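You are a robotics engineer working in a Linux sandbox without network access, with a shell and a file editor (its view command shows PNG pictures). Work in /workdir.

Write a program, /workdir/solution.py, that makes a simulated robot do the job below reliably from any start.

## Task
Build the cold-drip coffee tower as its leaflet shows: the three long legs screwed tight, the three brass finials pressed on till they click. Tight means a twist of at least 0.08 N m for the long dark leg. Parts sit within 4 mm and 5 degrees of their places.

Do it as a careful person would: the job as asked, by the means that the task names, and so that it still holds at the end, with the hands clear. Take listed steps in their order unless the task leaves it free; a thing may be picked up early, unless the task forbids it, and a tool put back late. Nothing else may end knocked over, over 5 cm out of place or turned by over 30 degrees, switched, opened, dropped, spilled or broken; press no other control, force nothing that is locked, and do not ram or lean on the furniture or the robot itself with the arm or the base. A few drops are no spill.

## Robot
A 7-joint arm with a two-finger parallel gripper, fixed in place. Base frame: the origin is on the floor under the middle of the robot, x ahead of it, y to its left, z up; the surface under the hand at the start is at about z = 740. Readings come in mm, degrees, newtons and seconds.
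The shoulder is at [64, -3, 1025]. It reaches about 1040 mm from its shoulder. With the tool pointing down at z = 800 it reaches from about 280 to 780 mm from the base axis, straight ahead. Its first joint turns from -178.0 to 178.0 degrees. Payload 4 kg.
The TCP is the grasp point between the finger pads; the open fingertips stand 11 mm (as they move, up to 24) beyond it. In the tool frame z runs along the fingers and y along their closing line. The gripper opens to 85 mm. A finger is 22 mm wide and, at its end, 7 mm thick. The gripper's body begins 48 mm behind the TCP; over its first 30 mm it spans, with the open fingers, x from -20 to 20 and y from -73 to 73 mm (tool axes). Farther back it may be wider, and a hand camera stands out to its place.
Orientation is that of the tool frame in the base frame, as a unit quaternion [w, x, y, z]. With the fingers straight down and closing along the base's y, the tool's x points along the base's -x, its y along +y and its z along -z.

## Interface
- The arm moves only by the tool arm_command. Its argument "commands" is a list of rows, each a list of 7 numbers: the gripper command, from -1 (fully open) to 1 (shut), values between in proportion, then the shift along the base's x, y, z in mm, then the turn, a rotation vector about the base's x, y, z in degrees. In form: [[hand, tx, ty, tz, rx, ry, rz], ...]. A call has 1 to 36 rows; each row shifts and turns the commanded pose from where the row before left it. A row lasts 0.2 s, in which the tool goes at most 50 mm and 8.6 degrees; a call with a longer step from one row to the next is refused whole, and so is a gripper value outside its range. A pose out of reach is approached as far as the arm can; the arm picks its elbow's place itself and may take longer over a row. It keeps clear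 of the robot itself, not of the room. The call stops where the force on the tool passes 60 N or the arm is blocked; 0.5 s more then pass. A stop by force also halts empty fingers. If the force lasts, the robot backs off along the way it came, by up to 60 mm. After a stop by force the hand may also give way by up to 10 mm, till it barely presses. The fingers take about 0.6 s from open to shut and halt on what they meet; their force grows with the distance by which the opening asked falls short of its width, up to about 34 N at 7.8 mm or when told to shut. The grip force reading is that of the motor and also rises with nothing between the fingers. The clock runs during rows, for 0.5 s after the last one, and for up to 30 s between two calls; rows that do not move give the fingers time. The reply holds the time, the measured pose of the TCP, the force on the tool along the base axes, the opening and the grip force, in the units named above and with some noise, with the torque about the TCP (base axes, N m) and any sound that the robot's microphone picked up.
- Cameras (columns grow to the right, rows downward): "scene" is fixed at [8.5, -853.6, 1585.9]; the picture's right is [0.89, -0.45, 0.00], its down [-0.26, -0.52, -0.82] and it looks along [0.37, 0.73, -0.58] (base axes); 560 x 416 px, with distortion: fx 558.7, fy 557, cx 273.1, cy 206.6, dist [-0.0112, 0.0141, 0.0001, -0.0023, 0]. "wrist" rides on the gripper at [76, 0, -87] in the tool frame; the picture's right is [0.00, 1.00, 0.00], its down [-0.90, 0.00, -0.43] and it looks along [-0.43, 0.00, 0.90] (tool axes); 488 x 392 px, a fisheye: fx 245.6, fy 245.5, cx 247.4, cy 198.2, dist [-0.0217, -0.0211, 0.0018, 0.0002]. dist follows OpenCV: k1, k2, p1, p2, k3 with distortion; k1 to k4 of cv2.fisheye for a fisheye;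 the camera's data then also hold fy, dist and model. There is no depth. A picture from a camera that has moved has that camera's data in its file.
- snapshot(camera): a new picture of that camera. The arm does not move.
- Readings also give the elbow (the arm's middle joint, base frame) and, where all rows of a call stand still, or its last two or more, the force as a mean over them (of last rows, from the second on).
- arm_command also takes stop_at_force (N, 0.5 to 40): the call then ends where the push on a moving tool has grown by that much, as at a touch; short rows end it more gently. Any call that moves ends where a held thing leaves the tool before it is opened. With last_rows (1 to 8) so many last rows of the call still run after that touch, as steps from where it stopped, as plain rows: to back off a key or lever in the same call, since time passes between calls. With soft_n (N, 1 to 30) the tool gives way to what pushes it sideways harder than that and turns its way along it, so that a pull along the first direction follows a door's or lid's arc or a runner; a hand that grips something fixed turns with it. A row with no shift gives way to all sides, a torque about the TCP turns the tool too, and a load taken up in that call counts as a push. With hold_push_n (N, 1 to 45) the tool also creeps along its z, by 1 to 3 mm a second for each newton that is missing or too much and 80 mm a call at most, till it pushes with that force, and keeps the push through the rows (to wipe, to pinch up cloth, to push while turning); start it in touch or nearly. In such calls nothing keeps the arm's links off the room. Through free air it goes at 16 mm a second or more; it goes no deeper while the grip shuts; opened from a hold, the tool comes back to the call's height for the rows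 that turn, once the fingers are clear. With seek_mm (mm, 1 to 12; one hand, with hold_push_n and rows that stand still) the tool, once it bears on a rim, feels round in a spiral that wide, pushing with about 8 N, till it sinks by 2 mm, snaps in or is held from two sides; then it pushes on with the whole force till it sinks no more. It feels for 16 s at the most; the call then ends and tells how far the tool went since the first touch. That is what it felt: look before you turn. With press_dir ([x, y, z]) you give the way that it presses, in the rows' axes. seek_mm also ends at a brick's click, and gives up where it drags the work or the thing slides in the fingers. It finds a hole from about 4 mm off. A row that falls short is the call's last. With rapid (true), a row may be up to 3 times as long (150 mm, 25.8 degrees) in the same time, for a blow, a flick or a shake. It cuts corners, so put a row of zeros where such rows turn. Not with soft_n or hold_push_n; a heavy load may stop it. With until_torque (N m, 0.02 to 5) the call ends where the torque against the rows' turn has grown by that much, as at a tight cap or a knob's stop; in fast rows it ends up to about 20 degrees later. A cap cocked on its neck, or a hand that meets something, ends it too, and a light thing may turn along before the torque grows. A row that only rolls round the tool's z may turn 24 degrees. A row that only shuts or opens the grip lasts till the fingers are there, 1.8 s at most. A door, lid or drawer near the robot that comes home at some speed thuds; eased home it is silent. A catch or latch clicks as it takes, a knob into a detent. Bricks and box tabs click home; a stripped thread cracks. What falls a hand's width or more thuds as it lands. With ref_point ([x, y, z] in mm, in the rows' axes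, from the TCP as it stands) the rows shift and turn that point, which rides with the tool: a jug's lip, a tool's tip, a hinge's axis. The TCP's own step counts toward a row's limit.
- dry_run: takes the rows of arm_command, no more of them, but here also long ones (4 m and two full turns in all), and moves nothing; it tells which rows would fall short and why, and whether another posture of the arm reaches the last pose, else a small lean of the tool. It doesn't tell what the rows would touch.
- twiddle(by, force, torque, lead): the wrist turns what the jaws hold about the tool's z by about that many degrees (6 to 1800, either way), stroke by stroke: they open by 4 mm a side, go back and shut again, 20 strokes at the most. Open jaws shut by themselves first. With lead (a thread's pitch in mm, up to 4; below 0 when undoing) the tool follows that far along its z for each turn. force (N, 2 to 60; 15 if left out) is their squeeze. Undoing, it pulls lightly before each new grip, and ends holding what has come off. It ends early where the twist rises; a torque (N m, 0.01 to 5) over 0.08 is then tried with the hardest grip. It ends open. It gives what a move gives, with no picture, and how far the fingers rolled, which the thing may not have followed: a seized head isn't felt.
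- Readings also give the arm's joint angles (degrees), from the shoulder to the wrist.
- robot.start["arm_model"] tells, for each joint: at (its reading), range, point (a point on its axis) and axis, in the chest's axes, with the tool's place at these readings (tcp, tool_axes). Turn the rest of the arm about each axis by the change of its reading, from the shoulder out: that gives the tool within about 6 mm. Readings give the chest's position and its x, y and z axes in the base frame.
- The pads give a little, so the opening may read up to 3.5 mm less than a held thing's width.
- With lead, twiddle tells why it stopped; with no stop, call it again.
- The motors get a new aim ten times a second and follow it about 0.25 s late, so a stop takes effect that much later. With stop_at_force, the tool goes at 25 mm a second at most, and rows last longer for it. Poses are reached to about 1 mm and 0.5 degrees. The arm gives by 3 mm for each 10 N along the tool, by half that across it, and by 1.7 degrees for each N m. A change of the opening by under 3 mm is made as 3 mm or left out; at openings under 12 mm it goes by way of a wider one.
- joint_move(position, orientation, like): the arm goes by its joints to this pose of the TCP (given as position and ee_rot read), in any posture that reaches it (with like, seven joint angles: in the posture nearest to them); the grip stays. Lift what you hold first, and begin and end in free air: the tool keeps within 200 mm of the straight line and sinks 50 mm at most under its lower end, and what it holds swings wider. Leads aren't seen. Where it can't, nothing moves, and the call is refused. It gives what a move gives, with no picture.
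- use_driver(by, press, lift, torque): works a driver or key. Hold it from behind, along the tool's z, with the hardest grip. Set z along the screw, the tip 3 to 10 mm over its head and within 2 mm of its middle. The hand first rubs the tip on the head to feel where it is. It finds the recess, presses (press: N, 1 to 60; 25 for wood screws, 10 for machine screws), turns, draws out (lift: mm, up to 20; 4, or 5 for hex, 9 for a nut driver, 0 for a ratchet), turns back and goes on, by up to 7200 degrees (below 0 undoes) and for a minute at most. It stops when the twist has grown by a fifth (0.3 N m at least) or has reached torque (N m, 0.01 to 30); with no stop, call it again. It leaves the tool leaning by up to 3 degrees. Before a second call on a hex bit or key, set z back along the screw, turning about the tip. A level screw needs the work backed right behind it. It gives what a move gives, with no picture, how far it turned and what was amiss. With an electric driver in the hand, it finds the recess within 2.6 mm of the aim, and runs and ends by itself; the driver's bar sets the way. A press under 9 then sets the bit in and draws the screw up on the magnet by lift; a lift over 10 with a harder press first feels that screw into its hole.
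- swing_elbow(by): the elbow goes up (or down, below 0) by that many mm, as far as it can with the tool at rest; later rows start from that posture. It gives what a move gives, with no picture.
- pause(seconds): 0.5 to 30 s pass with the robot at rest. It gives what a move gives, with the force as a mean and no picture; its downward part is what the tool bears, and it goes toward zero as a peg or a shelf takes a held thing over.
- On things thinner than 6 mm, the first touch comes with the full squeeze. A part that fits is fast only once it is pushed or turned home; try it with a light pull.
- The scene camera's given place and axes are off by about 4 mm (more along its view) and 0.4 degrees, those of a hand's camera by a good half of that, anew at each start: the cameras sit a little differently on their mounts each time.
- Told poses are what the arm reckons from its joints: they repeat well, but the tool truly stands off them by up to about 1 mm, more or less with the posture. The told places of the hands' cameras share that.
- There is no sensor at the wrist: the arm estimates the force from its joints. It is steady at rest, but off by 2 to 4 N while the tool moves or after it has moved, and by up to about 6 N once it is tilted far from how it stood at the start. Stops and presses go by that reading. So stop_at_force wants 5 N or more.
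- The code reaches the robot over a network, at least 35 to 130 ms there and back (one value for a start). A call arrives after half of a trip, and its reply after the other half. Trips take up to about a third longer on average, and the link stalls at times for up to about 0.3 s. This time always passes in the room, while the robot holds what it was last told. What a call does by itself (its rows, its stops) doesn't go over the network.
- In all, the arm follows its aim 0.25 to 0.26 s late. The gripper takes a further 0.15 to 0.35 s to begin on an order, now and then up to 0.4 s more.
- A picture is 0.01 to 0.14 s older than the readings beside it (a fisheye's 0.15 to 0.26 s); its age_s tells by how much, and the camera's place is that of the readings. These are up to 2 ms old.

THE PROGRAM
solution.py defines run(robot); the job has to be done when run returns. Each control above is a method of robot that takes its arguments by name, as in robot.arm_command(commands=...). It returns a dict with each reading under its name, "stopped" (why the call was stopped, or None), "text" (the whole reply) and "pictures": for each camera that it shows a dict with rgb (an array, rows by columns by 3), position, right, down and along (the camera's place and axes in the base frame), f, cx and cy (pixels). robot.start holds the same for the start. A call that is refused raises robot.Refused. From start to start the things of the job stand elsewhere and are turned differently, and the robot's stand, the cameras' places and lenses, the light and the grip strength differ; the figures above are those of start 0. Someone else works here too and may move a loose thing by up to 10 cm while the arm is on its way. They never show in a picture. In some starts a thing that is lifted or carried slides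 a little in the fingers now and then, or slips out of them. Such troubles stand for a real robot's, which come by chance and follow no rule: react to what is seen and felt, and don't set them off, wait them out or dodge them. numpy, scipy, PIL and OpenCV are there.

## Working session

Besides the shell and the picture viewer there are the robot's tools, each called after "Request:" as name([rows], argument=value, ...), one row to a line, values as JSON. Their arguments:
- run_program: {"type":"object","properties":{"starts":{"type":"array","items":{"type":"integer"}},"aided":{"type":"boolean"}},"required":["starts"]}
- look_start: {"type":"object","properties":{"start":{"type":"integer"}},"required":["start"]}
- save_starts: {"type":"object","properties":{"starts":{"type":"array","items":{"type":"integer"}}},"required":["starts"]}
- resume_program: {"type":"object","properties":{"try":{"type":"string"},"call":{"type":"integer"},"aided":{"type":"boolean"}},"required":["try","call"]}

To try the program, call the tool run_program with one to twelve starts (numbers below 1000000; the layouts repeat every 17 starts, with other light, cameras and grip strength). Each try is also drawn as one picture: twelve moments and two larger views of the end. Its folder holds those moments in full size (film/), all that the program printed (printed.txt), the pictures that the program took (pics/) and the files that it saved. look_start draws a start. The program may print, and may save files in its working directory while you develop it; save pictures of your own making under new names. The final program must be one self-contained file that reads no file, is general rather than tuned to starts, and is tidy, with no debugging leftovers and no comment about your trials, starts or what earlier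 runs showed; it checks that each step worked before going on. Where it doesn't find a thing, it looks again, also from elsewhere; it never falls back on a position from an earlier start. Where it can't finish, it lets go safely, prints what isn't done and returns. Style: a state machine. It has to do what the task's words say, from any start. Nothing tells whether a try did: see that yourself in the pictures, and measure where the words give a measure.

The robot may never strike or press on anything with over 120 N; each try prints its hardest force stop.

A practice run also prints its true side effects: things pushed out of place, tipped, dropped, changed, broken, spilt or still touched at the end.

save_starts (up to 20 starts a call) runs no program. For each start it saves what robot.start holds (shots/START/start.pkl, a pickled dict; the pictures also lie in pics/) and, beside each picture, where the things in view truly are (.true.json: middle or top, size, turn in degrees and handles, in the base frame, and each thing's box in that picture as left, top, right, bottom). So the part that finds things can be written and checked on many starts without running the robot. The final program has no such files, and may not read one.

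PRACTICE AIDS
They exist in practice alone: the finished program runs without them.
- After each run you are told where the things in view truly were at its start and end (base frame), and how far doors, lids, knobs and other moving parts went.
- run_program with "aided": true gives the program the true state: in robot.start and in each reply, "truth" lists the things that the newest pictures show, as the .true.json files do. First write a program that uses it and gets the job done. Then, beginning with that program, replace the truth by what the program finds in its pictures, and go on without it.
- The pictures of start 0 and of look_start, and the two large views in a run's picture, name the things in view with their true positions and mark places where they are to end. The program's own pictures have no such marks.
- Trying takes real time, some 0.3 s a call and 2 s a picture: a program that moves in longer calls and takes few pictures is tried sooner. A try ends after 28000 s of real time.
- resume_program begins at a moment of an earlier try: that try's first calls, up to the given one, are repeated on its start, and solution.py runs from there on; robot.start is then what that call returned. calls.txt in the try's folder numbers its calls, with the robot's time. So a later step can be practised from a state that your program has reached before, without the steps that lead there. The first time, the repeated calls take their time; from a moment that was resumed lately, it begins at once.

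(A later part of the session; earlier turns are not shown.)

Request:
run_program(starts=[0,1,2,3,4,5,6,7,8])

```text
start 0: the program ran to its end; ended at 31 s after 24 calls; force stops 0; side effects: none; picture: runs/011_start0/film.png
truly, at the start (base frame, mm): walnut plate middle [385.0, 465.0, 762.0], turned -88.0 degrees; walnut plate middle [555.0, 470.0, 762.0], turned -88.0 degrees; short black post middle [587.0, 8.0, 806.0], turned -94.0 degrees; short black post middle [583.0, -47.0, 806.0], turned -94.0 degrees; short black post middle [580.0, -102.0, 806.0], turned -94.0 degrees; red banded beaker middle [362.0, 195.0, 777.0], turned 97.0 degrees; red funnel lid middle [372.0, -186.0, 747.0], turned 72.0 degrees; green flanged cylinder middle [458.0, 305.0, 769.0], turned 111.0 degrees; stalked filter disc middle [634.0, 105.0, 775.0], turned -26.0 degrees; blue banded tank middle [560.0, 342.0, 780.0], turned -13.0 degrees; blue tank lid middle [440.0, -94.0, 747.0], turned -66.0 degrees; valve pin middle [337.0, -9.0, 804.0], turned -118.0 degrees; long dark leg middle [657.0, 4.0, 824.0], turned -94.0 degrees; brass finial middle [291.0, -90.0, 750.0], turned 9.0 degrees; long dark leg middle [653.0, -51.0, 824.0], turned -94.0 degrees; brass finial middle [286.0, 94.0, 750.0], turned -138.0 degrees
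truly, at the end (base frame, mm): walnut plate middle [385.0, 465.0, 762.0], turned -88.0 degrees; walnut plate middle [555.0, 470.0, 762.0], turned -88.0 degrees; short black post middle [583.0, -47.0, 806.0], turned -94.0 degrees; short black post middle [580.0, -102.0, 806.0], turned -94.0 degrees; red banded beaker middle [362.0, 195.0, 777.0], turned 97.0 degrees; red funnel lid middle [372.0, -186.0, 747.0], turned 72.0 degrees; green flanged cylinder middle [458.0, 305.0, 769.0], turned 111.0 degrees; blue banded tank middle [560.0, 342.0, 780.0], turned -13.0 degrees; blue tank lid middle [440.0, -94.0, 747.0], turned -66.0 degrees; valve pin middle [337.0, -9.0, 804.0], turned -118.0 degrees; long dark leg middle [657.0, 4.0, 824.0], turned -94.0 degrees; brass finial middle [291.0, -90.0, 750.0], turned 9.0 degrees; long dark leg middle [653.0, -51.0, 824.0], turned -94.0 degrees; brass finial middle [286.0, 94.0, 750.0], turned -138.0 degrees; long dark leg middle [650.0, -106.0, 824.0], turned -94.0 degrees; brass finial middle [288.0, 161.0, 750.0], turned 124.0 degrees
[199.5, -298.8, 1129.9] [-63.7, -5.2, 1.2, 96.9, 0.2, 78.3, 0.1]
[297.6, -507.8, 1129.8] [-78.4, 29.6, -27.0, 55.5, 14.6, 87.3, -8.5]

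start 1: the program ran to its end; ended at 31 s after 24 calls; force stops 0; side effects: none; picture: runs/011_start1/film.png
truly, at the start (base frame, mm): walnut plate middle [420.0, 397.0, 762.0], turned -88.0 degrees; walnut plate middle [590.0, 403.0, 762.0], turned -88.0 degrees; short black post middle [565.0, -48.0, 806.0], turned -88.0 degrees; short black post middle [567.0, -103.0, 806.0], turned -88.0 degrees; short black post middle [569.0, -158.0, 806.0], turned -88.0 degrees; red banded beaker middle [398.0, 38.0, 777.0], turned 177.0 degrees; red funnel lid middle [337.0, -281.0, 747.0], turned 66.0 degrees; green flanged cylinder middle [693.0, 248.0, 769.0], turned -39.0 degrees; stalked filter disc middle [364.0, -112.0, 775.0], turned -173.0 degrees; blue banded tank middle [394.0, 251.0, 780.0], turned 169.0 degrees; blue tank lid middle [725.0, -128.0, 747.0], turned 26.0 degrees; valve pin middle [454.0, -81.0, 804.0], turned -99.0 degrees; long dark leg middle [634.0, -46.0, 824.0], turned -88.0 degrees; brass finial middle [340.0, 113.0, 750.0], turned -139.0 degrees; long dark leg middle [637.0, -101.0, 824.0], turned -88.0 degrees; brass finial middle [432.0, -223.0, 750.0], turned 161.0 degrees
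truly, at the end (base frame, mm): walnut plate middle [420.0, 397.0, 762.0], turned -88.0 degrees; walnut plate middle [590.0, 403.0, 762.0], turned -88.0 degrees; short black post middle [565.0, -48.0, 806.0], turned -88.0 degrees; short black post middle [567.0, -103.0, 806.0], turned -88.0 degrees; short black post middle [569.0, -158.0, 806.0], turned -88.0 degrees; red banded beaker middle [398.0, 38.0, 777.0], turned 177.0 degrees; red funnel lid middle [337.0, -281.0, 747.0], turned 66.0 degrees; green flanged cylinder middle [693.0, 248.0, 769.0], turned -39.0 degrees; stalked filter disc middle [364.0, -112.0, 775.0], turned -173.0 degrees; blue banded tank middle [394.0, 251.0, 780.0], turned 169.0 degrees; blue tank lid middle [725.0, -128.0, 747.0], turned 26.0 degrees; valve pin middle [454.0, -81.0, 804.0], turned -99.0 degrees; long dark leg middle [634.0, -46.0, 824.0], turned -88.0 degrees; brass finial middle [340.0, 113.0, 750.0], turned -139.0 degrees; long dark leg middle [637.0, -101.0, 824.0], turned -88.0 degrees; brass finial middle [432.0, -223.0, 750.0], turned 161.0 degrees
[199.2, -299.3, 1129.8] [-60.4, -5.3, 4.2, 97.0, 0.6, 78.4, -0.4]
[296.0, -507.5, 1130.3] [-78.5, 29.6, -26.8, 55.4, 14.4, 87.5, -8.7]

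start 2: the program ran to its end; ended at 31 s after 24 calls; force stops 0; side effects: none; picture: runs/011_start2/film.png
truly, at the start (base frame, mm): walnut plate middle [321.0, 504.0, 762.0], turned -88.0 degrees; walnut plate middle [491.0, 511.0, 762.0], turned -88.0 degrees; short black post middle [503.0, 36.0, 806.0], turned -85.0 degrees; short black post middle [508.0, -19.0, 806.0], turned -85.0 degrees; short black post middle [513.0, -73.0, 806.0], turned -85.0 degrees; red banded beaker middle [349.0, 135.0, 777.0], turned -174.0 degrees; red funnel lid middle [491.0, -185.0, 747.0], turned -5.0 degrees; green flanged cylinder middle [576.0, 379.0, 769.0], turned -114.0 degrees; stalked filter disc middle [326.0, -144.0, 775.0], turned 161.0 degrees; blue banded tank middle [307.0, 369.0, 780.0], turned 57.0 degrees; blue tank lid middle [732.0, -149.0, 747.0], turned -60.0 degrees; valve pin middle [400.0, -22.0, 804.0], turned -118.0 degrees; long dark leg middle [573.0, 42.0, 824.0], turned -85.0 degrees; brass finial middle [414.0, 52.0, 750.0], turned 39.0 degrees; long dark leg middle [578.0, -12.0, 824.0], turned -85.0 degrees; brass finial middle [315.0, 274.0, 750.0], turned -146.0 degrees
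truly, at the end (base frame, mm): walnut plate middle [321.0, 504.0, 762.0], turned -88.0 degrees; walnut plate middle [491.0, 511.0, 762.0], turned -88.0 degrees; short black post middle [503.0, 36.0, 806.0], turned -85.0 degrees; short black post middle [508.0, -19.0, 806.0], turned -85.0 degrees; short black post middle [513.0, -73.0, 806.0], turned -85.0 degrees; red banded beaker middle [349.0, 135.0, 777.0], turned -174.0 degrees; red funnel lid middle [491.0, -185.0, 747.0], turned -5.0 degrees; green flanged cylinder middle [576.0, 379.0, 769.0], turned -114.0 degrees; stalked filter disc middle [326.0, -144.0, 775.0], turned 161.0 degrees; blue banded tank middle [307.0, 369.0, 780.0], turned 57.0 degrees; blue tank lid middle [732.0, -149.0, 747.0], turned -60.0 degrees; valve pin middle [400.0, -22.0, 804.0], turned -118.0 degrees; long dark leg middle [573.0, 42.0, 824.0], turned -85.0 degrees; brass finial middle [414.0, 52.0, 750.0], turned 39.0 degrees; long dark leg middle [578.0, -12.0, 824.0], turned -85.0 degrees; brass finial middle [315.0, 274.0, 750.0], turned -146.0 degrees
[200.3, -299.0, 1129.9] [-61.2, -5.3, 3.5, 96.9, 0.4, 78.3, -0.4]
[296.6, -507.5, 1129.8] [-78.2, 29.8, -27.0, 55.1, 14.9, 87.9, -8.6]

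start 3: the program ran to its end; ended at 30 s after 24 calls; force stops 0; side effects: none; picture: runs/011_start3/film.png
truly, at the start (base frame, mm): walnut plate middle [462.0, 553.0, 762.0], turned -91.0 degrees; walnut plate middle [632.0, 550.0, 762.0], turned -91.0 degrees; short black post middle [592.0, 135.0, 806.0], turned -84.0 degrees; short black post middle [597.0, 81.0, 806.0], turned -84.0 degrees; short black post middle [603.0, 26.0, 806.0], turned -84.0 degrees; red banded beaker middle [463.0, 424.0, 777.0], turned 179.0 degrees; red funnel lid middle [398.0, -58.0, 747.0], turned -87.0 degrees; green flanged cylinder middle [422.0, 185.0, 769.0], turned -99.0 degrees; stalked filter disc middle [507.0, 64.0, 775.0], turned -122.0 degrees; blue banded tank middle [410.0, 284.0, 780.0], turned 158.0 degrees; blue tank lid middle [682.0, -64.0, 747.0], turned 143.0 degrees; valve pin middle [412.0, 70.0, 804.0], turned -97.0 degrees; long dark leg middle [662.0, 142.0, 824.0], turned -84.0 degrees; brass finial middle [814.0, 160.0, 750.0], turned 113.0 degrees; long dark leg middle [667.0, 88.0, 824.0], turned -84.0 degrees; brass finial middle [748.0, 343.0, 750.0], turned -172.0 degrees
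truly, at the end (base frame, mm): walnut plate middle [462.0, 553.0, 762.0], turned -91.0 degrees; walnut plate middle [632.0, 550.0, 762.0], turned -91.0 degrees; short black post middle [592.0, 135.0, 806.0], turned -84.0 degrees; short black post middle [597.0, 81.0, 806.0], turned -84.0 degrees; short black post middle [603.0, 26.0, 806.0], turned -84.0 degrees; red banded beaker middle [463.0, 424.0, 777.0], turned 179.0 degrees; red funnel lid middle [398.0, -58.0, 747.0], turned -87.0 degrees; green flanged cylinder middle [422.0, 185.0, 769.0], turned -99.0 degrees; stalked filter disc middle [507.0, 64.0, 775.0], turned -122.0 degrees; blue banded tank middle [410.0, 284.0, 780.0], turned 158.0 degrees; blue tank lid middle [682.0, -64.0, 747.0], turned 143.0 degrees; valve pin middle [412.0, 70.0, 804.0], turned -97.0 degrees; long dark leg middle [662.0, 142.0, 824.0], turned -84.0 degrees; brass finial middle [814.0, 160.0, 750.0], turned 113.0 degrees; long dark leg middle [667.0, 88.0, 824.0], turned -84.0 degrees; brass finial middle [748.0, 343.0, 750.0], turned -172.0 degrees
[199.1, -299.3, 1129.9] [-62.2, -5.2, 2.8, 96.8, 0.3, 78.4, 0.0]
[296.3, -507.0, 1130.0] [-75.5, 28.7, -20.4, 55.7, 10.7, 87.0, -6.3]

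start 4: the program ran to its end; ended at 32 s after 24 calls; force stops 0; side effects: none; picture: runs/011_start4/film.png
truly, at the start (base frame, mm): walnut plate middle [385.0, 533.0, 762.0], turned -94.0 degrees; walnut plate middle [555.0, 522.0, 762.0], turned -94.0 degrees; short black post middle [466.0, 57.0, 806.0], turned -87.0 degrees; short black post middle [469.0, 2.0, 806.0], turned -87.0 degrees; short black post middle [472.0, -53.0, 806.0], turned -87.0 degrees; red banded beaker middle [471.0, 349.0, 777.0], turned 24.0 degrees; red funnel lid middle [411.0, -134.0, 747.0], turned 26.0 degrees; green flanged cylinder middle [320.0, 203.0, 769.0], turned 118.0 degrees; stalked filter disc middle [771.0, 9.0, 775.0], turned 43.0 degrees; blue banded tank middle [365.0, 300.0, 780.0], turned 174.0 degrees; blue tank lid middle [298.0, 94.0, 747.0], turned 1.0 degrees; valve pin middle [352.0, -9.0, 804.0], turned -89.0 degrees; long dark leg middle [535.0, 61.0, 824.0], turned -87.0 degrees; brass finial middle [305.0, 396.0, 750.0], turned 29.0 degrees; long dark leg middle [539.0, 6.0, 824.0], turned -87.0 degrees; brass finial middle [309.0, -114.0, 750.0], turned 71.0 degrees
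truly, at the end (base frame, mm): walnut plate middle [385.0, 533.0, 762.0], turned -94.0 degrees; walnut plate middle [555.0, 522.0, 762.0], turned -94.0 degrees; short black post middle [466.0, 57.0, 806.0], turned -87.0 degrees; short black post middle [469.0, 2.0, 806.0], turned -87.0 degrees; short black post middle [472.0, -53.0, 806.0], turned -87.0 degrees; red banded beaker middle [471.0, 349.0, 777.0], turned 24.0 degrees; red funnel lid middle [411.0, -134.0, 747.0], turned 26.0 degrees; green flanged cylinder middle [320.0, 203.0, 769.0], turned 118.0 degrees; stalked filter disc middle [771.0, 9.0, 775.0], turned 43.0 degrees; blue banded tank middle [365.0, 300.0, 780.0], turned 174.0 degrees; blue tank lid middle [298.0, 94.0, 747.0], turned 1.0 degrees; valve pin middle [352.0, -9.0, 804.0], turned -89.0 degrees; long dark leg middle [535.0, 61.0, 824.0], turned -87.0 degrees; brass finial middle [305.0, 396.0, 750.0], turned 29.0 degrees; long dark leg middle [539.0, 6.0, 824.0], turned -87.0 degrees; brass finial middle [309.0, -114.0, 750.0], turned 71.0 degrees
[199.7, -298.2, 1130.3] [-62.7, -5.2, 2.3, 96.8, 0.1, 78.5, -0.1]
[296.5, -507.0, 1129.1] [-78.4, 29.7, -27.0, 55.4, 14.6, 87.6, -8.9]

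start 5: the program ran to its end; ended at 30 s after 24 calls; force stops 0; side effects: none; picture: runs/011_start5/film.png
truly, at the start (base frame, mm): walnut plate middle [378.0, 504.0, 762.0], turned -86.0 degrees; walnut plate middle [548.0, 515.0, 762.0], turned -86.0 degrees; short black post middle [513.0, 13.0, 806.0], turned -91.0 degrees; short black post middle [512.0, -42.0, 806.0], turned -91.0 degrees; short black post middle [510.0, -97.0, 806.0], turned -91.0 degrees; red banded beaker middle [503.0, 360.0, 777.0], turned 71.0 degrees; red funnel lid middle [350.0, 118.0, 747.0], turned 116.0 degrees; green flanged cylinder middle [399.0, 209.0, 769.0], turned 8.0 degrees; stalked filter disc middle [596.0, -169.0, 775.0], turned -166.0 degrees; blue banded tank middle [409.0, 356.0, 780.0], turned 162.0 degrees; blue tank lid middle [425.0, -150.0, 747.0], turned -87.0 degrees; valve pin middle [413.0, 1.0, 804.0], turned -63.0 degrees; long dark leg middle [582.0, 12.0, 824.0], turned -91.0 degrees; brass finial middle [429.0, 144.0, 750.0], turned -75.0 degrees; long dark leg middle [581.0, -43.0, 824.0], turned -91.0 degrees; brass finial middle [321.0, -139.0, 750.0], turned -115.0 degrees
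truly, at the end (base frame, mm): walnut plate middle [378.0, 504.0, 762.0], turned -86.0 degrees; walnut plate middle [548.0, 515.0, 762.0], turned -86.0 degrees; short black post middle [510.0, -97.0, 806.0], turned -91.0 degrees; red banded beaker middle [503.0, 360.0, 777.0], turned 71.0 degrees; stalked filter disc middle [596.0, -169.0, 775.0], turned -166.0 degrees; blue banded tank middle [409.0, 356.0, 780.0], turned 162.0 degrees; long dark leg middle [581.0, -43.0, 824.0], turned -91.0 degrees; brass finial middle [321.0, -139.0, 750.0], turned -115.0 degrees; long dark leg middle [580.0, -98.0, 824.0], turned -91.0 degrees; brass finial middle [686.0, 81.0, 750.0], turned -88.0 degrees
[199.4, -298.8, 1130.2] [-62.2, -5.2, 2.8, 96.8, 0.2, 78.5, 0.1]
[296.9, -507.6, 1129.3] [-78.1, 30.0, -26.3, 54.7, 14.1, 88.2, -7.9]

start 6: the program ran to its end; ended at 33 s after 24 calls; force stops 0; side effects: none; picture: runs/011_start6/film.png
truly, at the start (base frame, mm): walnut plate middle [453.0, 411.0, 762.0], turned -90.0 degrees; walnut plate middle [623.0, 410.0, 762.0], turned -90.0 degrees; short black post middle [582.0, -37.0, 806.0], turned -94.0 degrees; short black post middle [578.0, -92.0, 806.0], turned -94.0 degrees; short black post middle [575.0, -147.0, 806.0], turned -94.0 degrees; red banded beaker middle [516.0, 260.0, 777.0], turned -85.0 degrees; red funnel lid middle [450.0, -166.0, 747.0], turned 107.0 degrees; green flanged cylinder middle [411.0, 283.0, 769.0], turned -110.0 degrees; stalked filter disc middle [664.0, 49.0, 775.0], turned 22.0 degrees; blue banded tank middle [374.0, 123.0, 780.0], turned 113.0 degrees; blue tank lid middle [359.0, -257.0, 747.0], turned 112.0 degrees; valve pin middle [358.0,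 -102.0, 804.0], turned -98.0 degrees; long dark leg middle [652.0, -41.0, 824.0], turned -94.0 degrees; brass finial middle [578.0, -233.0, 750.0], turned 41.0 degrees; long dark leg middle [648.0, -96.0, 824.0], turned -94.0 degrees; brass finial middle [321.0, 4.0, 750.0], turned -171.0 degrees
truly, at the end (base frame, mm): walnut plate middle [453.0, 411.0, 762.0], turned -90.0 degrees; walnut plate middle [623.0, 410.0, 762.0], turned -90.0 degrees; short black post middle [582.0, -37.0, 806.0], turned -94.0 degrees; short black post middle [578.0, -92.0, 806.0], turned -94.0 degrees; short black post middle [575.0, -147.0, 806.0], turned -94.0 degrees; red banded beaker middle [516.0, 260.0, 777.0], turned -85.0 degrees; red funnel lid middle [450.0, -166.0, 747.0], turned 107.0 degrees; green flanged cylinder middle [411.0, 283.0, 769.0], turned -110.0 degrees; stalked filter disc middle [664.0, 49.0, 775.0], turned 22.0 degrees; blue banded tank middle [374.0, 123.0, 780.0], turned 113.0 degrees; blue tank lid middle [359.0, -257.0, 747.0], turned 112.0 degrees; valve pin middle [358.0, -102.0, 804.0], turned -98.0 degrees; long dark leg middle [652.0, -41.0, 824.0], turned -94.0 degrees; brass finial middle [578.0, -233.0, 750.0], turned 41.0 degrees; long dark leg middle [648.0, -96.0, 824.0], turned -94.0 degrees; brass finial middle [321.0, 4.0, 750.0], turned -171.0 degrees
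[199.6, -299.5, 1130.2] [-59.9, -5.2, 4.9, 96.8, 0.4, 78.5, -0.4]
[296.9, -508.2, 1129.8] [-78.2, 29.9, -26.9, 54.9, 14.8, 87.9, -8.9]

start 7: the program ran to its end; ended at 34 s after 24 calls; force stops 0; side effects: none; picture: runs/011_start7/film.png
truly, at the start (base frame, mm): walnut plate middle [428.0, 517.0, 762.0], turned -93.0 degrees; walnut plate middle [598.0, 508.0, 762.0], turned -93.0 degrees; short black post middle [524.0, 40.0, 806.0], turned -96.0 degrees; short black post middle [518.0, -15.0, 806.0], turned -96.0 degrees; short black post middle [512.0, -70.0, 806.0], turned -96.0 degrees; red banded beaker middle [632.0, 223.0, 777.0], turned -8.0 degrees; red funnel lid middle [430.0, -77.0, 747.0], turned 155.0 degrees; green flanged cylinder middle [383.0, 336.0, 769.0], turned 164.0 degrees; stalked filter disc middle [695.0, 5.0, 775.0], turned -104.0 degrees; blue banded tank middle [281.0, 386.0, 780.0], turned 122.0 degrees; blue tank lid middle [331.0, -63.0, 747.0], turned -11.0 degrees; valve pin middle [365.0, 23.0, 804.0], turned -100.0 degrees; long dark leg middle [594.0, 32.0, 824.0], turned -96.0 degrees; brass finial middle [503.0, -137.0, 750.0], turned -163.0 degrees; long dark leg middle [588.0, -22.0, 824.0], turned -96.0 degrees; brass finial middle [343.0, 212.0, 750.0], turned 43.0 degrees
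truly, at the end (base frame, mm): walnut plate middle [428.0, 517.0, 762.0], turned -93.0 degrees; walnut plate middle [598.0, 508.0, 762.0], turned -93.0 degrees; short black post middle [524.0, 40.0, 806.0], turned -96.0 degrees; short black post middle [518.0, -15.0, 806.0], turned -96.0 degrees; short black post middle [512.0, -70.0, 806.0], turned -96.0 degrees; red banded beaker middle [632.0, 223.0, 777.0], turned -8.0 degrees; red funnel lid middle [430.0, -77.0, 747.0], turned 155.0 degrees; green flanged cylinder middle [383.0, 336.0, 769.0], turned 164.0 degrees; stalked filter disc middle [695.0, 5.0, 775.0], turned -104.0 degrees; blue banded tank middle [281.0, 386.0, 780.0], turned 122.0 degrees; blue tank lid middle [331.0, -63.0, 747.0], turned -11.0 degrees; valve pin middle [365.0, 23.0, 804.0], turned -100.0 degrees; long dark leg middle [594.0, 32.0, 824.0], turned -96.0 degrees; brass finial middle [503.0, -137.0, 750.0], turned -163.0 degrees; long dark leg middle [588.0, -22.0, 824.0], turned -96.0 degrees; brass finial middle [343.0, 212.0, 750.0], turned 43.0 degrees
[200.0, -299.0, 1129.7] [-62.3, -5.3, 2.5, 97.0, 0.4, 78.2, -0.3]
[296.4, -507.7, 1130.0] [-78.3, 29.8, -26.7, 55.0, 14.4, 87.8, -8.3]

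start 8: the program ran to its end; ended at 31 s after 24 calls; force stops 0; side effects: none; picture: runs/011_start8/film.png
truly, at the start (base frame, mm): walnut plate middle [706.0, 111.0, 762.0], turned -133.0 degrees; walnut plate middle [830.0, -5.0, 762.0], turned -133.0 degrees; short black post middle [493.0, -284.0, 806.0], turned -130.0 degrees; short black post middle [458.0, -326.0, 806.0], turned -130.0 degrees; short black post middle [423.0, -369.0, 806.0], turned -130.0 degrees; red banded beaker middle [406.0, -168.0, 777.0], turned -152.0 degrees; red funnel lid middle [616.0, -525.0, 747.0], turned -114.0 degrees; green flanged cylinder middle [660.0, -31.0, 769.0], turned 23.0 degrees; stalked filter disc middle [423.0, -498.0, 775.0], turned 6.0 degrees; blue banded tank middle [471.0, -42.0, 780.0], turned -38.0 degrees; blue tank lid middle [256.0, -405.0, 747.0], turned 131.0 degrees; valve pin middle [309.0, -219.0, 804.0], turned -158.0 degrees; long dark leg middle [547.0, -328.0, 824.0], turned -130.0 degrees; brass finial middle [506.0, -108.0, 750.0], turned -148.0 degrees; long dark leg middle [512.0, -371.0, 824.0], turned -130.0 degrees; brass finial middle [587.0, -441.0, 750.0], turned 12.0 degrees
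truly, at the end (base frame, mm): walnut plate middle [706.0, 111.0, 762.0], turned -133.0 degrees; walnut plate middle [830.0, -5.0, 762.0], turned -133.0 degrees; short black post middle [493.0, -284.0, 806.0], turned -130.0 degrees; short black post middle [458.0, -326.0, 806.0], turned -130.0 degrees; short black post middle [423.0, -369.0, 806.0], turned -130.0 degrees; red banded beaker middle [406.0, -168.0, 777.0], turned -152.0 degrees; red funnel lid middle [616.0, -525.0, 747.0], turned -114.0 degrees; green flanged cylinder middle [660.0, -31.0, 769.0], turned 23.0 degrees; stalked filter disc middle [423.0, -498.0, 775.0], turned 6.0 degrees; blue banded tank middle [471.0, -42.0, 780.0], turned -38.0 degrees; blue tank lid middle [256.0, -405.0, 747.0], turned 131.0 degrees; valve pin middle [309.0, -219.0, 804.0], turned -158.0 degrees; long dark leg middle [547.0, -328.0, 824.0], turned -130.0 degrees; brass finial middle [506.0, -108.0, 750.0], turned -148.0 degrees; long dark leg middle [512.0, -371.0, 824.0], turned -130.0 degrees; brass finial middle [587.0, -441.0, 750.0], turned 12.0 degrees
[199.4, -299.7, 1130.4] [-68.1, -4.8, -2.4, 96.3, -0.4, 78.9, 0.7]
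[296.4, -507.9, 1130.0] [-77.7, 29.3, -25.4, 55.6, 13.9, 87.2, -8.0]
```

Request:
run_program(starts=[9,10,11,12,13,14,15,16], aided=true)

```text
start 9: the program ran to its end; ended at 33 s after 24 calls; force stops 0; side effects: none; picture: runs/012_start9/film.png
truly, at the start (base frame, mm): walnut plate middle [538.0, 521.0, 762.0], turned -99.0 degrees; walnut plate middle [706.0, 495.0, 762.0], turned -99.0 degrees; short black post middle [670.0, 43.0, 806.0], turned -101.0 degrees; short black post middle [659.0, -11.0, 806.0], turned -101.0 degrees; short black post middle [649.0, -65.0, 806.0], turned -101.0 degrees; red banded beaker middle [735.0, 346.0, 777.0], turned 84.0 degrees; red funnel lid middle [629.0, -182.0, 747.0], turned -27.0 degrees; green flanged cylinder middle [611.0, 332.0, 769.0], turned 168.0 degrees; stalked filter disc middle [817.0, -67.0, 775.0], turned -2.0 degrees; blue banded tank middle [491.0, 366.0, 780.0], turned 173.0 degrees; blue tank lid middle [463.0, -97.0, 747.0], turned 171.0 degrees; valve pin middle [492.0, 114.0, 804.0], turned -89.0 degrees; long dark leg middle [738.0, 30.0, 824.0], turned -101.0 degrees; brass finial middle [516.0, 224.0, 750.0], turned 79.0 degrees; long dark leg middle [728.0, -25.0, 824.0], turned -101.0 degrees; brass finial middle [749.0, 156.0, 750.0], turned 69.0 degrees
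truly, at the end (base frame, mm): walnut plate middle [538.0, 521.0, 762.0], turned -99.0 degrees; walnut plate middle [706.0, 495.0, 762.0], turned -99.0 degrees; short black post middle [670.0, 43.0, 806.0], turned -101.0 degrees; short black post middle [659.0, -11.0, 806.0], turned -101.0 degrees; short black post middle [649.0, -65.0, 806.0], turned -101.0 degrees; red banded beaker middle [735.0, 346.0, 777.0], turned 84.0 degrees; red funnel lid middle [629.0, -182.0, 747.0], turned -27.0 degrees; green flanged cylinder middle [611.0, 332.0, 769.0], turned 168.0 degrees; stalked filter disc middle [817.0, -67.0, 775.0], turned -2.0 degrees; blue banded tank middle [491.0, 366.0, 780.0], turned 173.0 degrees; blue tank lid middle [463.0, -97.0, 747.0], turned 171.0 degrees; valve pin middle [492.0, 114.0, 804.0], turned -89.0 degrees; long dark leg middle [738.0, 30.0, 824.0], turned -101.0 degrees; brass finial middle [516.0, 224.0, 750.0], turned 79.0 degrees; long dark leg middle [728.0, -25.0, 824.0], turned -101.0 degrees; brass finial middle [749.0, 156.0, 750.0], turned 69.0 degrees
[200.2, -299.1, 1130.0] [-60.3, -5.4, 4.6, 97.1, 0.1, 78.1, -0.1]
[296.2, -507.7, 1130.7] [-78.2, 29.8, -27.2, 55.0, 15.2, 88.0, -9.0]

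start 10: the program ran to its end; ended at 32 s after 24 calls; force stops 0; side effects: none; picture: runs/012_start10/film.png
truly, at the start (base frame, mm): walnut plate middle [507.0, 436.0, 762.0], turned -99.0 degrees; walnut plate middle [675.0, 410.0, 762.0], turned -99.0 degrees; short black post middle [660.0, -50.0, 806.0], turned -90.0 degrees; short black post middle [660.0, -105.0, 806.0], turned -90.0 degrees; short black post middle [660.0, -160.0, 806.0], turned -90.0 degrees; red banded beaker middle [680.0, 272.0, 777.0], turned -114.0 degrees; red funnel lid middle [827.0, -256.0, 747.0], turned 87.0 degrees; green flanged cylinder middle [494.0, 99.0, 769.0], turned -50.0 degrees; stalked filter disc middle [833.0, 15.0, 775.0], turned 110.0 degrees; blue banded tank middle [484.0, 1.0, 780.0], turned -134.0 degrees; blue tank lid middle [529.0, -300.0, 747.0], turned -13.0 degrees; valve pin middle [525.0, -103.0, 804.0], turned -104.0 degrees; long dark leg middle [730.0, -50.0, 824.0], turned -90.0 degrees; brass finial middle [536.0, -214.0, 750.0], turned -85.0 degrees; long dark leg middle [730.0, -105.0, 824.0], turned -90.0 degrees; brass finial middle [696.0, -248.0, 750.0], turned 125.0 degrees
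truly, at the end (base frame, mm): walnut plate middle [507.0, 436.0, 762.0], turned -99.0 degrees; walnut plate middle [675.0, 410.0, 762.0], turned -99.0 degrees; short black post middle [660.0, -50.0, 806.0], turned -90.0 degrees; short black post middle [660.0, -105.0, 806.0], turned -90.0 degrees; short black post middle [660.0, -160.0, 806.0], turned -90.0 degrees; red banded beaker middle [680.0, 272.0, 777.0], turned -114.0 degrees; red funnel lid middle [827.0, -256.0, 747.0], turned 87.0 degrees; green flanged cylinder middle [494.0, 99.0, 769.0], turned -50.0 degrees; stalked filter disc middle [833.0, 15.0, 775.0], turned 110.0 degrees; blue banded tank middle [484.0, 1.0, 780.0], turned -134.0 degrees; blue tank lid middle [529.0, -300.0, 747.0], turned -13.0 degrees; valve pin middle [525.0, -103.0, 804.0], turned -104.0 degrees; long dark leg middle [730.0, -50.0, 824.0], turned -90.0 degrees; brass finial middle [536.0, -214.0, 750.0], turned -85.0 degrees; long dark leg middle [730.0, -105.0, 824.0], turned -90.0 degrees; brass finial middle [696.0, -248.0, 750.0], turned 125.0 degrees
[199.5, -298.0, 1130.0] [-59.2, -5.4, 5.2, 97.0, 0.7, 78.4, -0.6]
[296.6, -507.4, 1129.9] [-78.6, 29.7, -27.4, 55.4, 14.8, 87.6, -9.0]

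start 11: the program ran to its end; ended at 31 s after 24 calls; force stops 0; side effects: none; picture: runs/012_start11/film.png
truly, at the start (base frame, mm): walnut plate middle [692.0, 120.0, 762.0], turned -125.0 degrees; walnut plate middle [831.0, 22.0, 762.0], turned -125.0 degrees; short black post middle [506.0, -280.0, 806.0], turned -135.0 degrees; short black post middle [468.0, -319.0, 806.0], turned -135.0 degrees; short black post middle [429.0, -358.0, 806.0], turned -135.0 degrees; red banded beaker middle [710.0, -248.0, 777.0], turned -44.0 degrees; red funnel lid middle [652.0, -477.0, 747.0], turned -88.0 degrees; green flanged cylinder middle [721.0, -77.0, 769.0], turned -157.0 degrees; stalked filter disc middle [390.0, -475.0, 775.0], turned 43.0 degrees; blue banded tank middle [420.0, -131.0, 780.0], turned 108.0 degrees; blue tank lid middle [263.0, -361.0, 747.0], turned -49.0 degrees; valve pin middle [371.0, -225.0, 804.0], turned -118.0 degrees; long dark leg middle [556.0, -329.0, 824.0], turned -135.0 degrees; brass finial middle [301.0, -168.0, 750.0], turned -4.0 degrees; long dark leg middle [517.0, -368.0, 824.0], turned -135.0 degrees; brass finial middle [619.0, -30.0, 750.0], turned -73.0 degrees
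truly, at the end (base frame, mm): walnut plate middle [692.0, 120.0, 762.0], turned -125.0 degrees; walnut plate middle [831.0, 22.0, 762.0], turned -125.0 degrees; short black post middle [506.0, -280.0, 806.0], turned -135.0 degrees; short black post middle [468.0, -319.0, 806.0], turned -135.0 degrees; short black post middle [429.0, -358.0, 806.0], turned -135.0 degrees; red banded beaker middle [710.0, -248.0, 777.0], turned -44.0 degrees; red funnel lid middle [652.0, -477.0, 747.0], turned -88.0 degrees; green flanged cylinder middle [721.0, -77.0, 769.0], turned -157.0 degrees; stalked filter disc middle [390.0, -475.0, 775.0], turned 43.0 degrees; blue banded tank middle [420.0, -131.0, 780.0], turned 108.0 degrees; blue tank lid middle [263.0, -361.0, 747.0], turned -49.0 degrees; valve pin middle [371.0, -225.0, 804.0], turned -118.0 degrees; long dark leg middle [556.0, -329.0, 824.0], turned -135.0 degrees; brass finial middle [301.0, -168.0, 750.0], turned -4.0 degrees; long dark leg middle [517.0, -368.0, 824.0], turned -135.0 degrees; brass finial middle [619.0, -30.0, 750.0], turned -73.0 degrees
[199.6, -299.5, 1130.3] [-58.4, -5.2, 6.2, 96.7, 0.5, 78.7, -0.4]
[297.0, -507.9, 1129.8] [-77.8, 29.7, -25.6, 55.1, 13.6, 87.6, -7.9]

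start 12: the program ran to its end; ended at 31 s after 24 calls; force stops 0; side effects: none; picture: runs/012_start12/film.png
truly, at the start (base frame, mm): walnut plate middle [487.0, 544.0, 762.0], turned -99.0 degrees; walnut plate middle [654.0, 517.0, 762.0], turned -99.0 degrees; short black post middle [658.0, 46.0, 806.0], turned -91.0 degrees; short black post middle [657.0, -9.0, 806.0], turned -91.0 degrees; short black post middle [656.0, -64.0, 806.0], turned -91.0 degrees; red banded beaker middle [716.0, 353.0, 777.0], turned 172.0 degrees; red funnel lid middle [687.0, -216.0, 747.0], turned -84.0 degrees; green flanged cylinder middle [487.0, 132.0, 769.0], turned 10.0 degrees; stalked filter disc middle [580.0, -138.0, 775.0], turned -33.0 degrees; blue banded tank middle [488.0, 302.0, 780.0], turned 53.0 degrees; blue tank lid middle [551.0, -59.0, 747.0], turned -12.0 degrees; valve pin middle [455.0, 16.0, 804.0], turned -71.0 degrees; long dark leg middle [728.0, 45.0, 824.0], turned -91.0 degrees; brass finial middle [415.0, -116.0, 750.0], turned 34.0 degrees; long dark leg middle [727.0, -10.0, 824.0], turned -91.0 degrees; brass finial middle [783.0, 237.0, 750.0], turned -39.0 degrees
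truly, at the end (base frame, mm): walnut plate middle [487.0, 544.0, 762.0], turned -99.0 degrees; walnut plate middle [654.0, 517.0, 762.0], turned -99.0 degrees; short black post middle [658.0, 46.0, 806.0], turned -91.0 degrees; short black post middle [657.0, -9.0, 806.0], turned -91.0 degrees; short black post middle [656.0, -64.0, 806.0], turned -91.0 degrees; red banded beaker middle [716.0, 353.0, 777.0], turned 172.0 degrees; red funnel lid middle [687.0, -216.0, 747.0], turned -84.0 degrees; green flanged cylinder middle [487.0, 132.0, 769.0], turned 10.0 degrees; stalked filter disc middle [580.0, -138.0, 775.0], turned -33.0 degrees; blue banded tank middle [488.0, 302.0, 780.0], turned 53.0 degrees; blue tank lid middle [551.0, -59.0, 747.0], turned -12.0 degrees; valve pin middle [455.0, 16.0, 804.0], turned -71.0 degrees; long dark leg middle [728.0, 45.0, 824.0], turned -91.0 degrees; brass finial middle [415.0, -116.0, 750.0], turned 34.0 degrees; long dark leg middle [727.0, -10.0, 824.0], turned -91.0 degrees; brass finial middle [783.0, 237.0, 750.0], turned -39.0 degrees
[199.4, -299.3, 1130.0] [-60.5, -5.0, 4.2, 96.6, 0.4, 78.8, 0.0]
[296.8, -506.3, 1129.9] [-78.3, 29.3, -26.6, 55.9, 14.4, 87.1, -8.8]

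start 13: the program ran to its end; ended at 32 s after 24 calls; force stops 0; side effects: none; picture: runs/012_start13/film.png
truly, at the start (base frame, mm): walnut plate middle [423.0, 458.0, 762.0], turned -88.0 degrees; walnut plate middle [593.0, 463.0, 762.0], turned -88.0 degrees; short black post middle [538.0, 2.0, 806.0], turned -85.0 degrees; short black post middle [543.0, -53.0, 806.0], turned -85.0 degrees; short black post middle [549.0, -107.0, 806.0], turned -85.0 degrees; red banded beaker middle [570.0, 314.0, 777.0], turned -40.0 degrees; red funnel lid middle [756.0, -85.0, 747.0], turned -83.0 degrees; green flanged cylinder middle [412.0, 290.0, 769.0], turned 90.0 degrees; stalked filter disc middle [488.0, -188.0, 775.0], turned -71.0 degrees; blue banded tank middle [394.0, 180.0, 780.0], turned -88.0 degrees; blue tank lid middle [417.0, -107.0, 747.0], turned -7.0 degrees; valve pin middle [382.0, 3.0, 804.0], turned -104.0 degrees; long dark leg middle [608.0, 9.0, 824.0], turned -85.0 degrees; brass finial middle [717.0, 59.0, 750.0], turned -152.0 degrees; long dark leg middle [613.0, -46.0, 824.0], turned -85.0 degrees; brass finial middle [451.0, 26.0, 750.0], turned 23.0 degrees
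truly, at the end (base frame, mm): walnut plate middle [423.0, 458.0, 762.0], turned -88.0 degrees; walnut plate middle [593.0, 463.0, 762.0], turned -88.0 degrees; short black post middle [538.0, 2.0, 806.0], turned -85.0 degrees; short black post middle [543.0, -53.0, 806.0], turned -85.0 degrees; short black post middle [549.0, -107.0, 806.0], turned -85.0 degrees; red banded beaker middle [570.0, 314.0, 777.0], turned -40.0 degrees; red funnel lid middle [756.0, -85.0, 747.0], turned -83.0 degrees; green flanged cylinder middle [412.0, 290.0, 769.0], turned 90.0 degrees; stalked filter disc middle [488.0, -188.0, 775.0], turned -71.0 degrees; blue banded tank middle [394.0, 180.0, 780.0], turned -88.0 degrees; blue tank lid middle [417.0, -107.0, 747.0], turned -7.0 degrees; valve pin middle [382.0, 3.0, 804.0], turned -104.0 degrees; long dark leg middle [608.0, 9.0, 824.0], turned -85.0 degrees; brass finial middle [717.0, 59.0, 750.0], turned -152.0 degrees; long dark leg middle [613.0, -46.0, 824.0], turned -85.0 degrees; brass finial middle [451.0, 26.0, 750.0], turned 23.0 degrees
[199.8, -298.2, 1130.1] [-63.9, -5.3, 1.1, 97.0, 0.1, 78.3, 0.2]
[296.8, -507.0, 1130.4] [-77.7, 29.4, -25.6, 55.5, 13.9, 87.4, -8.0]

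start 14: the program ran to its end; ended at 31 s after 24 calls; force stops 0; side effects: none; picture: runs/012_start14/film.png
truly, at the start (base frame, mm): walnut plate middle [455.0, 389.0, 762.0], turned -91.0 degrees; walnut plate middle [625.0, 386.0, 762.0], turned -91.0 degrees; short black post middle [596.0, -46.0, 806.0], turned -83.0 degrees; short black post middle [603.0, -101.0, 806.0], turned -83.0 degrees; short black post middle [610.0, -155.0, 806.0], turned -83.0 degrees; red banded beaker middle [650.0, 246.0, 777.0], turned 172.0 degrees; red funnel lid middle [465.0, -307.0, 747.0], turned 110.0 degrees; green flanged cylinder middle [409.0, 116.0, 769.0], turned 30.0 degrees; stalked filter disc middle [847.0, -121.0, 775.0], turned -1.0 degrees; blue banded tank middle [474.0, 261.0, 780.0], turned -170.0 degrees; blue tank lid middle [429.0, -184.0, 747.0], turned 175.0 degrees; valve pin middle [439.0, -99.0, 804.0], turned -76.0 degrees; long dark leg middle [665.0, -37.0, 824.0], turned -83.0 degrees; brass finial middle [457.0, 15.0, 750.0], turned 114.0 degrees; long dark leg middle [672.0, -92.0, 824.0], turned -83.0 degrees; brass finial middle [517.0, -113.0, 750.0], turned 40.0 degrees
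truly, at the end (base frame, mm): walnut plate middle [455.0, 389.0, 762.0], turned -91.0 degrees; walnut plate middle [625.0, 386.0, 762.0], turned -91.0 degrees; short black post middle [596.0, -46.0, 806.0], turned -83.0 degrees; short black post middle [603.0, -101.0, 806.0], turned -83.0 degrees; short black post middle [610.0, -155.0, 806.0], turned -83.0 degrees; red banded beaker middle [650.0, 246.0, 777.0], turned 172.0 degrees; red funnel lid middle [465.0, -307.0, 747.0], turned 110.0 degrees; green flanged cylinder middle [409.0, 116.0, 769.0], turned 30.0 degrees; stalked filter disc middle [847.0, -121.0, 775.0], turned -1.0 degrees; blue banded tank middle [474.0, 261.0, 780.0], turned -170.0 degrees; blue tank lid middle [429.0, -184.0, 747.0], turned 175.0 degrees; valve pin middle [439.0, -99.0, 804.0], turned -76.0 degrees; long dark leg middle [665.0, -37.0, 824.0], turned -83.0 degrees; brass finial middle [457.0, 15.0, 750.0], turned 114.0 degrees; long dark leg middle [672.0, -92.0, 824.0], turned -83.0 degrees; brass finial middle [517.0, -113.0, 750.0], turned 40.0 degrees
[199.9, -299.5, 1130.3] [-58.9, -5.2, 5.9, 96.7, 0.3, 78.6, -0.5]
[297.1, -507.3, 1129.5] [-78.2, 30.0, -26.8, 54.7, 14.5, 88.2, -8.7]

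start 15: the program ran to its end; ended at 31 s after 24 calls; force stops 0; side effects: none; picture: runs/012_start15/film.png
truly, at the start (base frame, mm): walnut plate middle [465.0, 505.0, 762.0], turned -89.0 degrees; walnut plate middle [635.0, 508.0, 762.0], turned -89.0 degrees; short black post middle [595.0, 4.0, 806.0], turned -79.0 degrees; short black post middle [606.0, -50.0, 806.0], turned -79.0 degrees; short black post middle [617.0, -104.0, 806.0], turned -79.0 degrees; red banded beaker middle [480.0, 374.0, 777.0], turned 79.0 degrees; red funnel lid middle [508.0, -158.0, 747.0], turned -132.0 degrees; green flanged cylinder middle [399.0, 120.0, 769.0], turned -50.0 degrees; stalked filter disc middle [724.0, 163.0, 775.0], turned -105.0 degrees; blue banded tank middle [378.0, 334.0, 780.0], turned -29.0 degrees; blue tank lid middle [403.0, -77.0, 747.0], turned -40.0 degrees; valve pin middle [510.0, -64.0, 804.0], turned -104.0 degrees; long dark leg middle [664.0, 18.0, 824.0], turned -79.0 degrees; brass finial middle [437.0, -167.0, 750.0], turned 72.0 degrees; long dark leg middle [675.0, -36.0, 824.0], turned -79.0 degrees; brass finial middle [726.0, 82.0, 750.0], turned -121.0 degrees
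truly, at the end (base frame, mm): walnut plate middle [465.0, 505.0, 762.0], turned -89.0 degrees; walnut plate middle [635.0, 508.0, 762.0], turned -89.0 degrees; short black post middle [595.0, 4.0, 806.0], turned -79.0 degrees; short black post middle [606.0, -50.0, 806.0], turned -79.0 degrees; short black post middle [617.0, -104.0, 806.0], turned -79.0 degrees; red banded beaker middle [480.0, 374.0, 777.0], turned 79.0 degrees; red funnel lid middle [508.0, -158.0, 747.0], turned -132.0 degrees; green flanged cylinder middle [399.0, 120.0, 769.0], turned -50.0 degrees; stalked filter disc middle [724.0, 163.0, 775.0], turned -105.0 degrees; blue banded tank middle [378.0, 334.0, 780.0], turned -29.0 degrees; blue tank lid middle [403.0, -77.0, 747.0], turned -40.0 degrees; valve pin middle [510.0, -64.0, 804.0], turned -104.0 degrees; long dark leg middle [664.0, 18.0, 824.0], turned -79.0 degrees; brass finial middle [437.0, -167.0, 750.0], turned 72.0 degrees; long dark leg middle [675.0, -36.0, 824.0], turned -79.0 degrees; brass finial middle [726.0, 82.0, 750.0], turned -121.0 degrees
[199.5, -299.2, 1130.2] [-60.3, -5.2, 4.3, 96.8, 0.5, 78.5, -0.3]
[296.2, -508.0, 1129.8] [-77.4, 29.6, -24.9, 55.1, 13.5, 87.7, -8.0]

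start 16: the program ran to its end; ended at 32 s after 24 calls; force stops 0; side effects: none; picture: runs/012_start16/film.png
truly, at the start (base frame, mm): walnut plate middle [460.0, 587.0, 762.0], turned -101.0 degrees; walnut plate middle [626.0, 553.0, 762.0], turned -101.0 degrees; short black post middle [591.0, 81.0, 806.0], turned -93.0 degrees; short black post middle [589.0, 26.0, 806.0], turned -93.0 degrees; short black post middle [586.0, -29.0, 806.0], turned -93.0 degrees; red banded beaker middle [656.0, 407.0, 777.0], turned -154.0 degrees; red funnel lid middle [426.0, 93.0, 747.0], turned -167.0 degrees; green flanged cylinder middle [421.0, 413.0, 769.0], turned 152.0 degrees; stalked filter disc middle [704.0, 188.0, 775.0], turned 0.0 degrees; blue banded tank middle [379.0, 265.0, 780.0], turned 108.0 degrees; blue tank lid middle [498.0, -117.0, 747.0], turned -133.0 degrees; valve pin middle [443.0, -19.0, 804.0], turned -116.0 degrees; long dark leg middle [661.0, 78.0, 824.0], turned -93.0 degrees; brass finial middle [658.0, 267.0, 750.0], turned 48.0 degrees; long dark leg middle [658.0, 23.0, 824.0], turned -93.0 degrees; brass finial middle [753.0, -96.0, 750.0], turned -24.0 degrees
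truly, at the end (base frame, mm): walnut plate middle [460.0, 587.0, 762.0], turned -101.0 degrees; walnut plate middle [626.0, 553.0, 762.0], turned -101.0 degrees; short black post middle [591.0, 81.0, 806.0], turned -93.0 degrees; short black post middle [589.0, 26.0, 806.0], turned -93.0 degrees; short black post middle [586.0, -29.0, 806.0], turned -93.0 degrees; red banded beaker middle [656.0, 407.0, 777.0], turned -154.0 degrees; red funnel lid middle [426.0, 93.0, 747.0], turned -167.0 degrees; green flanged cylinder middle [421.0, 413.0, 769.0], turned 152.0 degrees; stalked filter disc middle [704.0, 188.0, 775.0], turned 0.0 degrees; blue banded tank middle [379.0, 265.0, 780.0], turned 108.0 degrees; blue tank lid middle [498.0, -117.0, 747.0], turned -133.0 degrees; valve pin middle [443.0, -19.0, 804.0], turned -116.0 degrees; long dark leg middle [661.0, 78.0, 824.0], turned -93.0 degrees; brass finial middle [658.0, 267.0, 750.0], turned 48.0 degrees; long dark leg middle [658.0, 23.0, 824.0], turned -93.0 degrees; brass finial middle [753.0, -96.0, 750.0], turned -24.0 degrees
[199.2, -298.6, 1130.1] [-61.2, -5.3, 3.6, 96.9, 0.4, 78.5, -0.3]
[296.6, -507.1, 1130.7] [-75.7, 28.8, -21.2, 55.6, 11.5, 87.1, -6.9]
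```

```bash
cd /workdir; ls runs/011_start3 runs/011_start3/pics; head -c 900 runs/011_start3/calls.txt; python3 -c "
import cv2,numpy as np,glob
fs=sorted(glob.glob('runs/011_start3/pics/*_wrist.png'))
ims=[cv2.imread(f) for f in fs]
cv2.imwrite('tmp/a.png',np.vstack([np.hstack(ims[i:i+4]) for i in (0,4,8)]))"
```

```text
runs/011_start3:
calls.txt
film
film.png
pics
printed.txt
solution.py

runs/011_start3/pics:
000_scene.json
000_scene.png
000_wrist.json
000_wrist.png
005_wrist.json
005_wrist.png
007_wrist.json
007_wrist.png
009_wrist.json
009_wrist.png
012_wrist.json
012_wrist.png
014_wrist.json
014_wrist.png
016_wrist.json
016_wrist.png
019_wrist.json
019_wrist.png
021_wrist.json
021_wrist.png
023_wrist.json
023_wrist.png
026_wrist.json
026_wrist.png
028_wrist.json
028_wrist.png
1 1.6 s arm_command
2 8.5 s joint_move
3 9.7 s arm_command
4 9.7 s snapshot
5 11.5 s arm_command
6 11.6 s snapshot
7 13.3 s arm_command
8 13.4 s snapshot
9 15.1 s arm_command
10 15.2 s snapshot
11 16.9 s arm_command
12 17.0 s snapshot
13 19.2 s arm_command
14 19.3 s snapshot
15 21.4 s arm_command
16 21.5 s snapshot
17 23.6 s arm_command
18 23.7 s snapshot
19 25.9 s arm_command
20 25.9 s snapshot
21 28.1 s arm_command
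22 28.1 s snapshot
23 30.3 s arm_command
24 30.3 s snapshot
```

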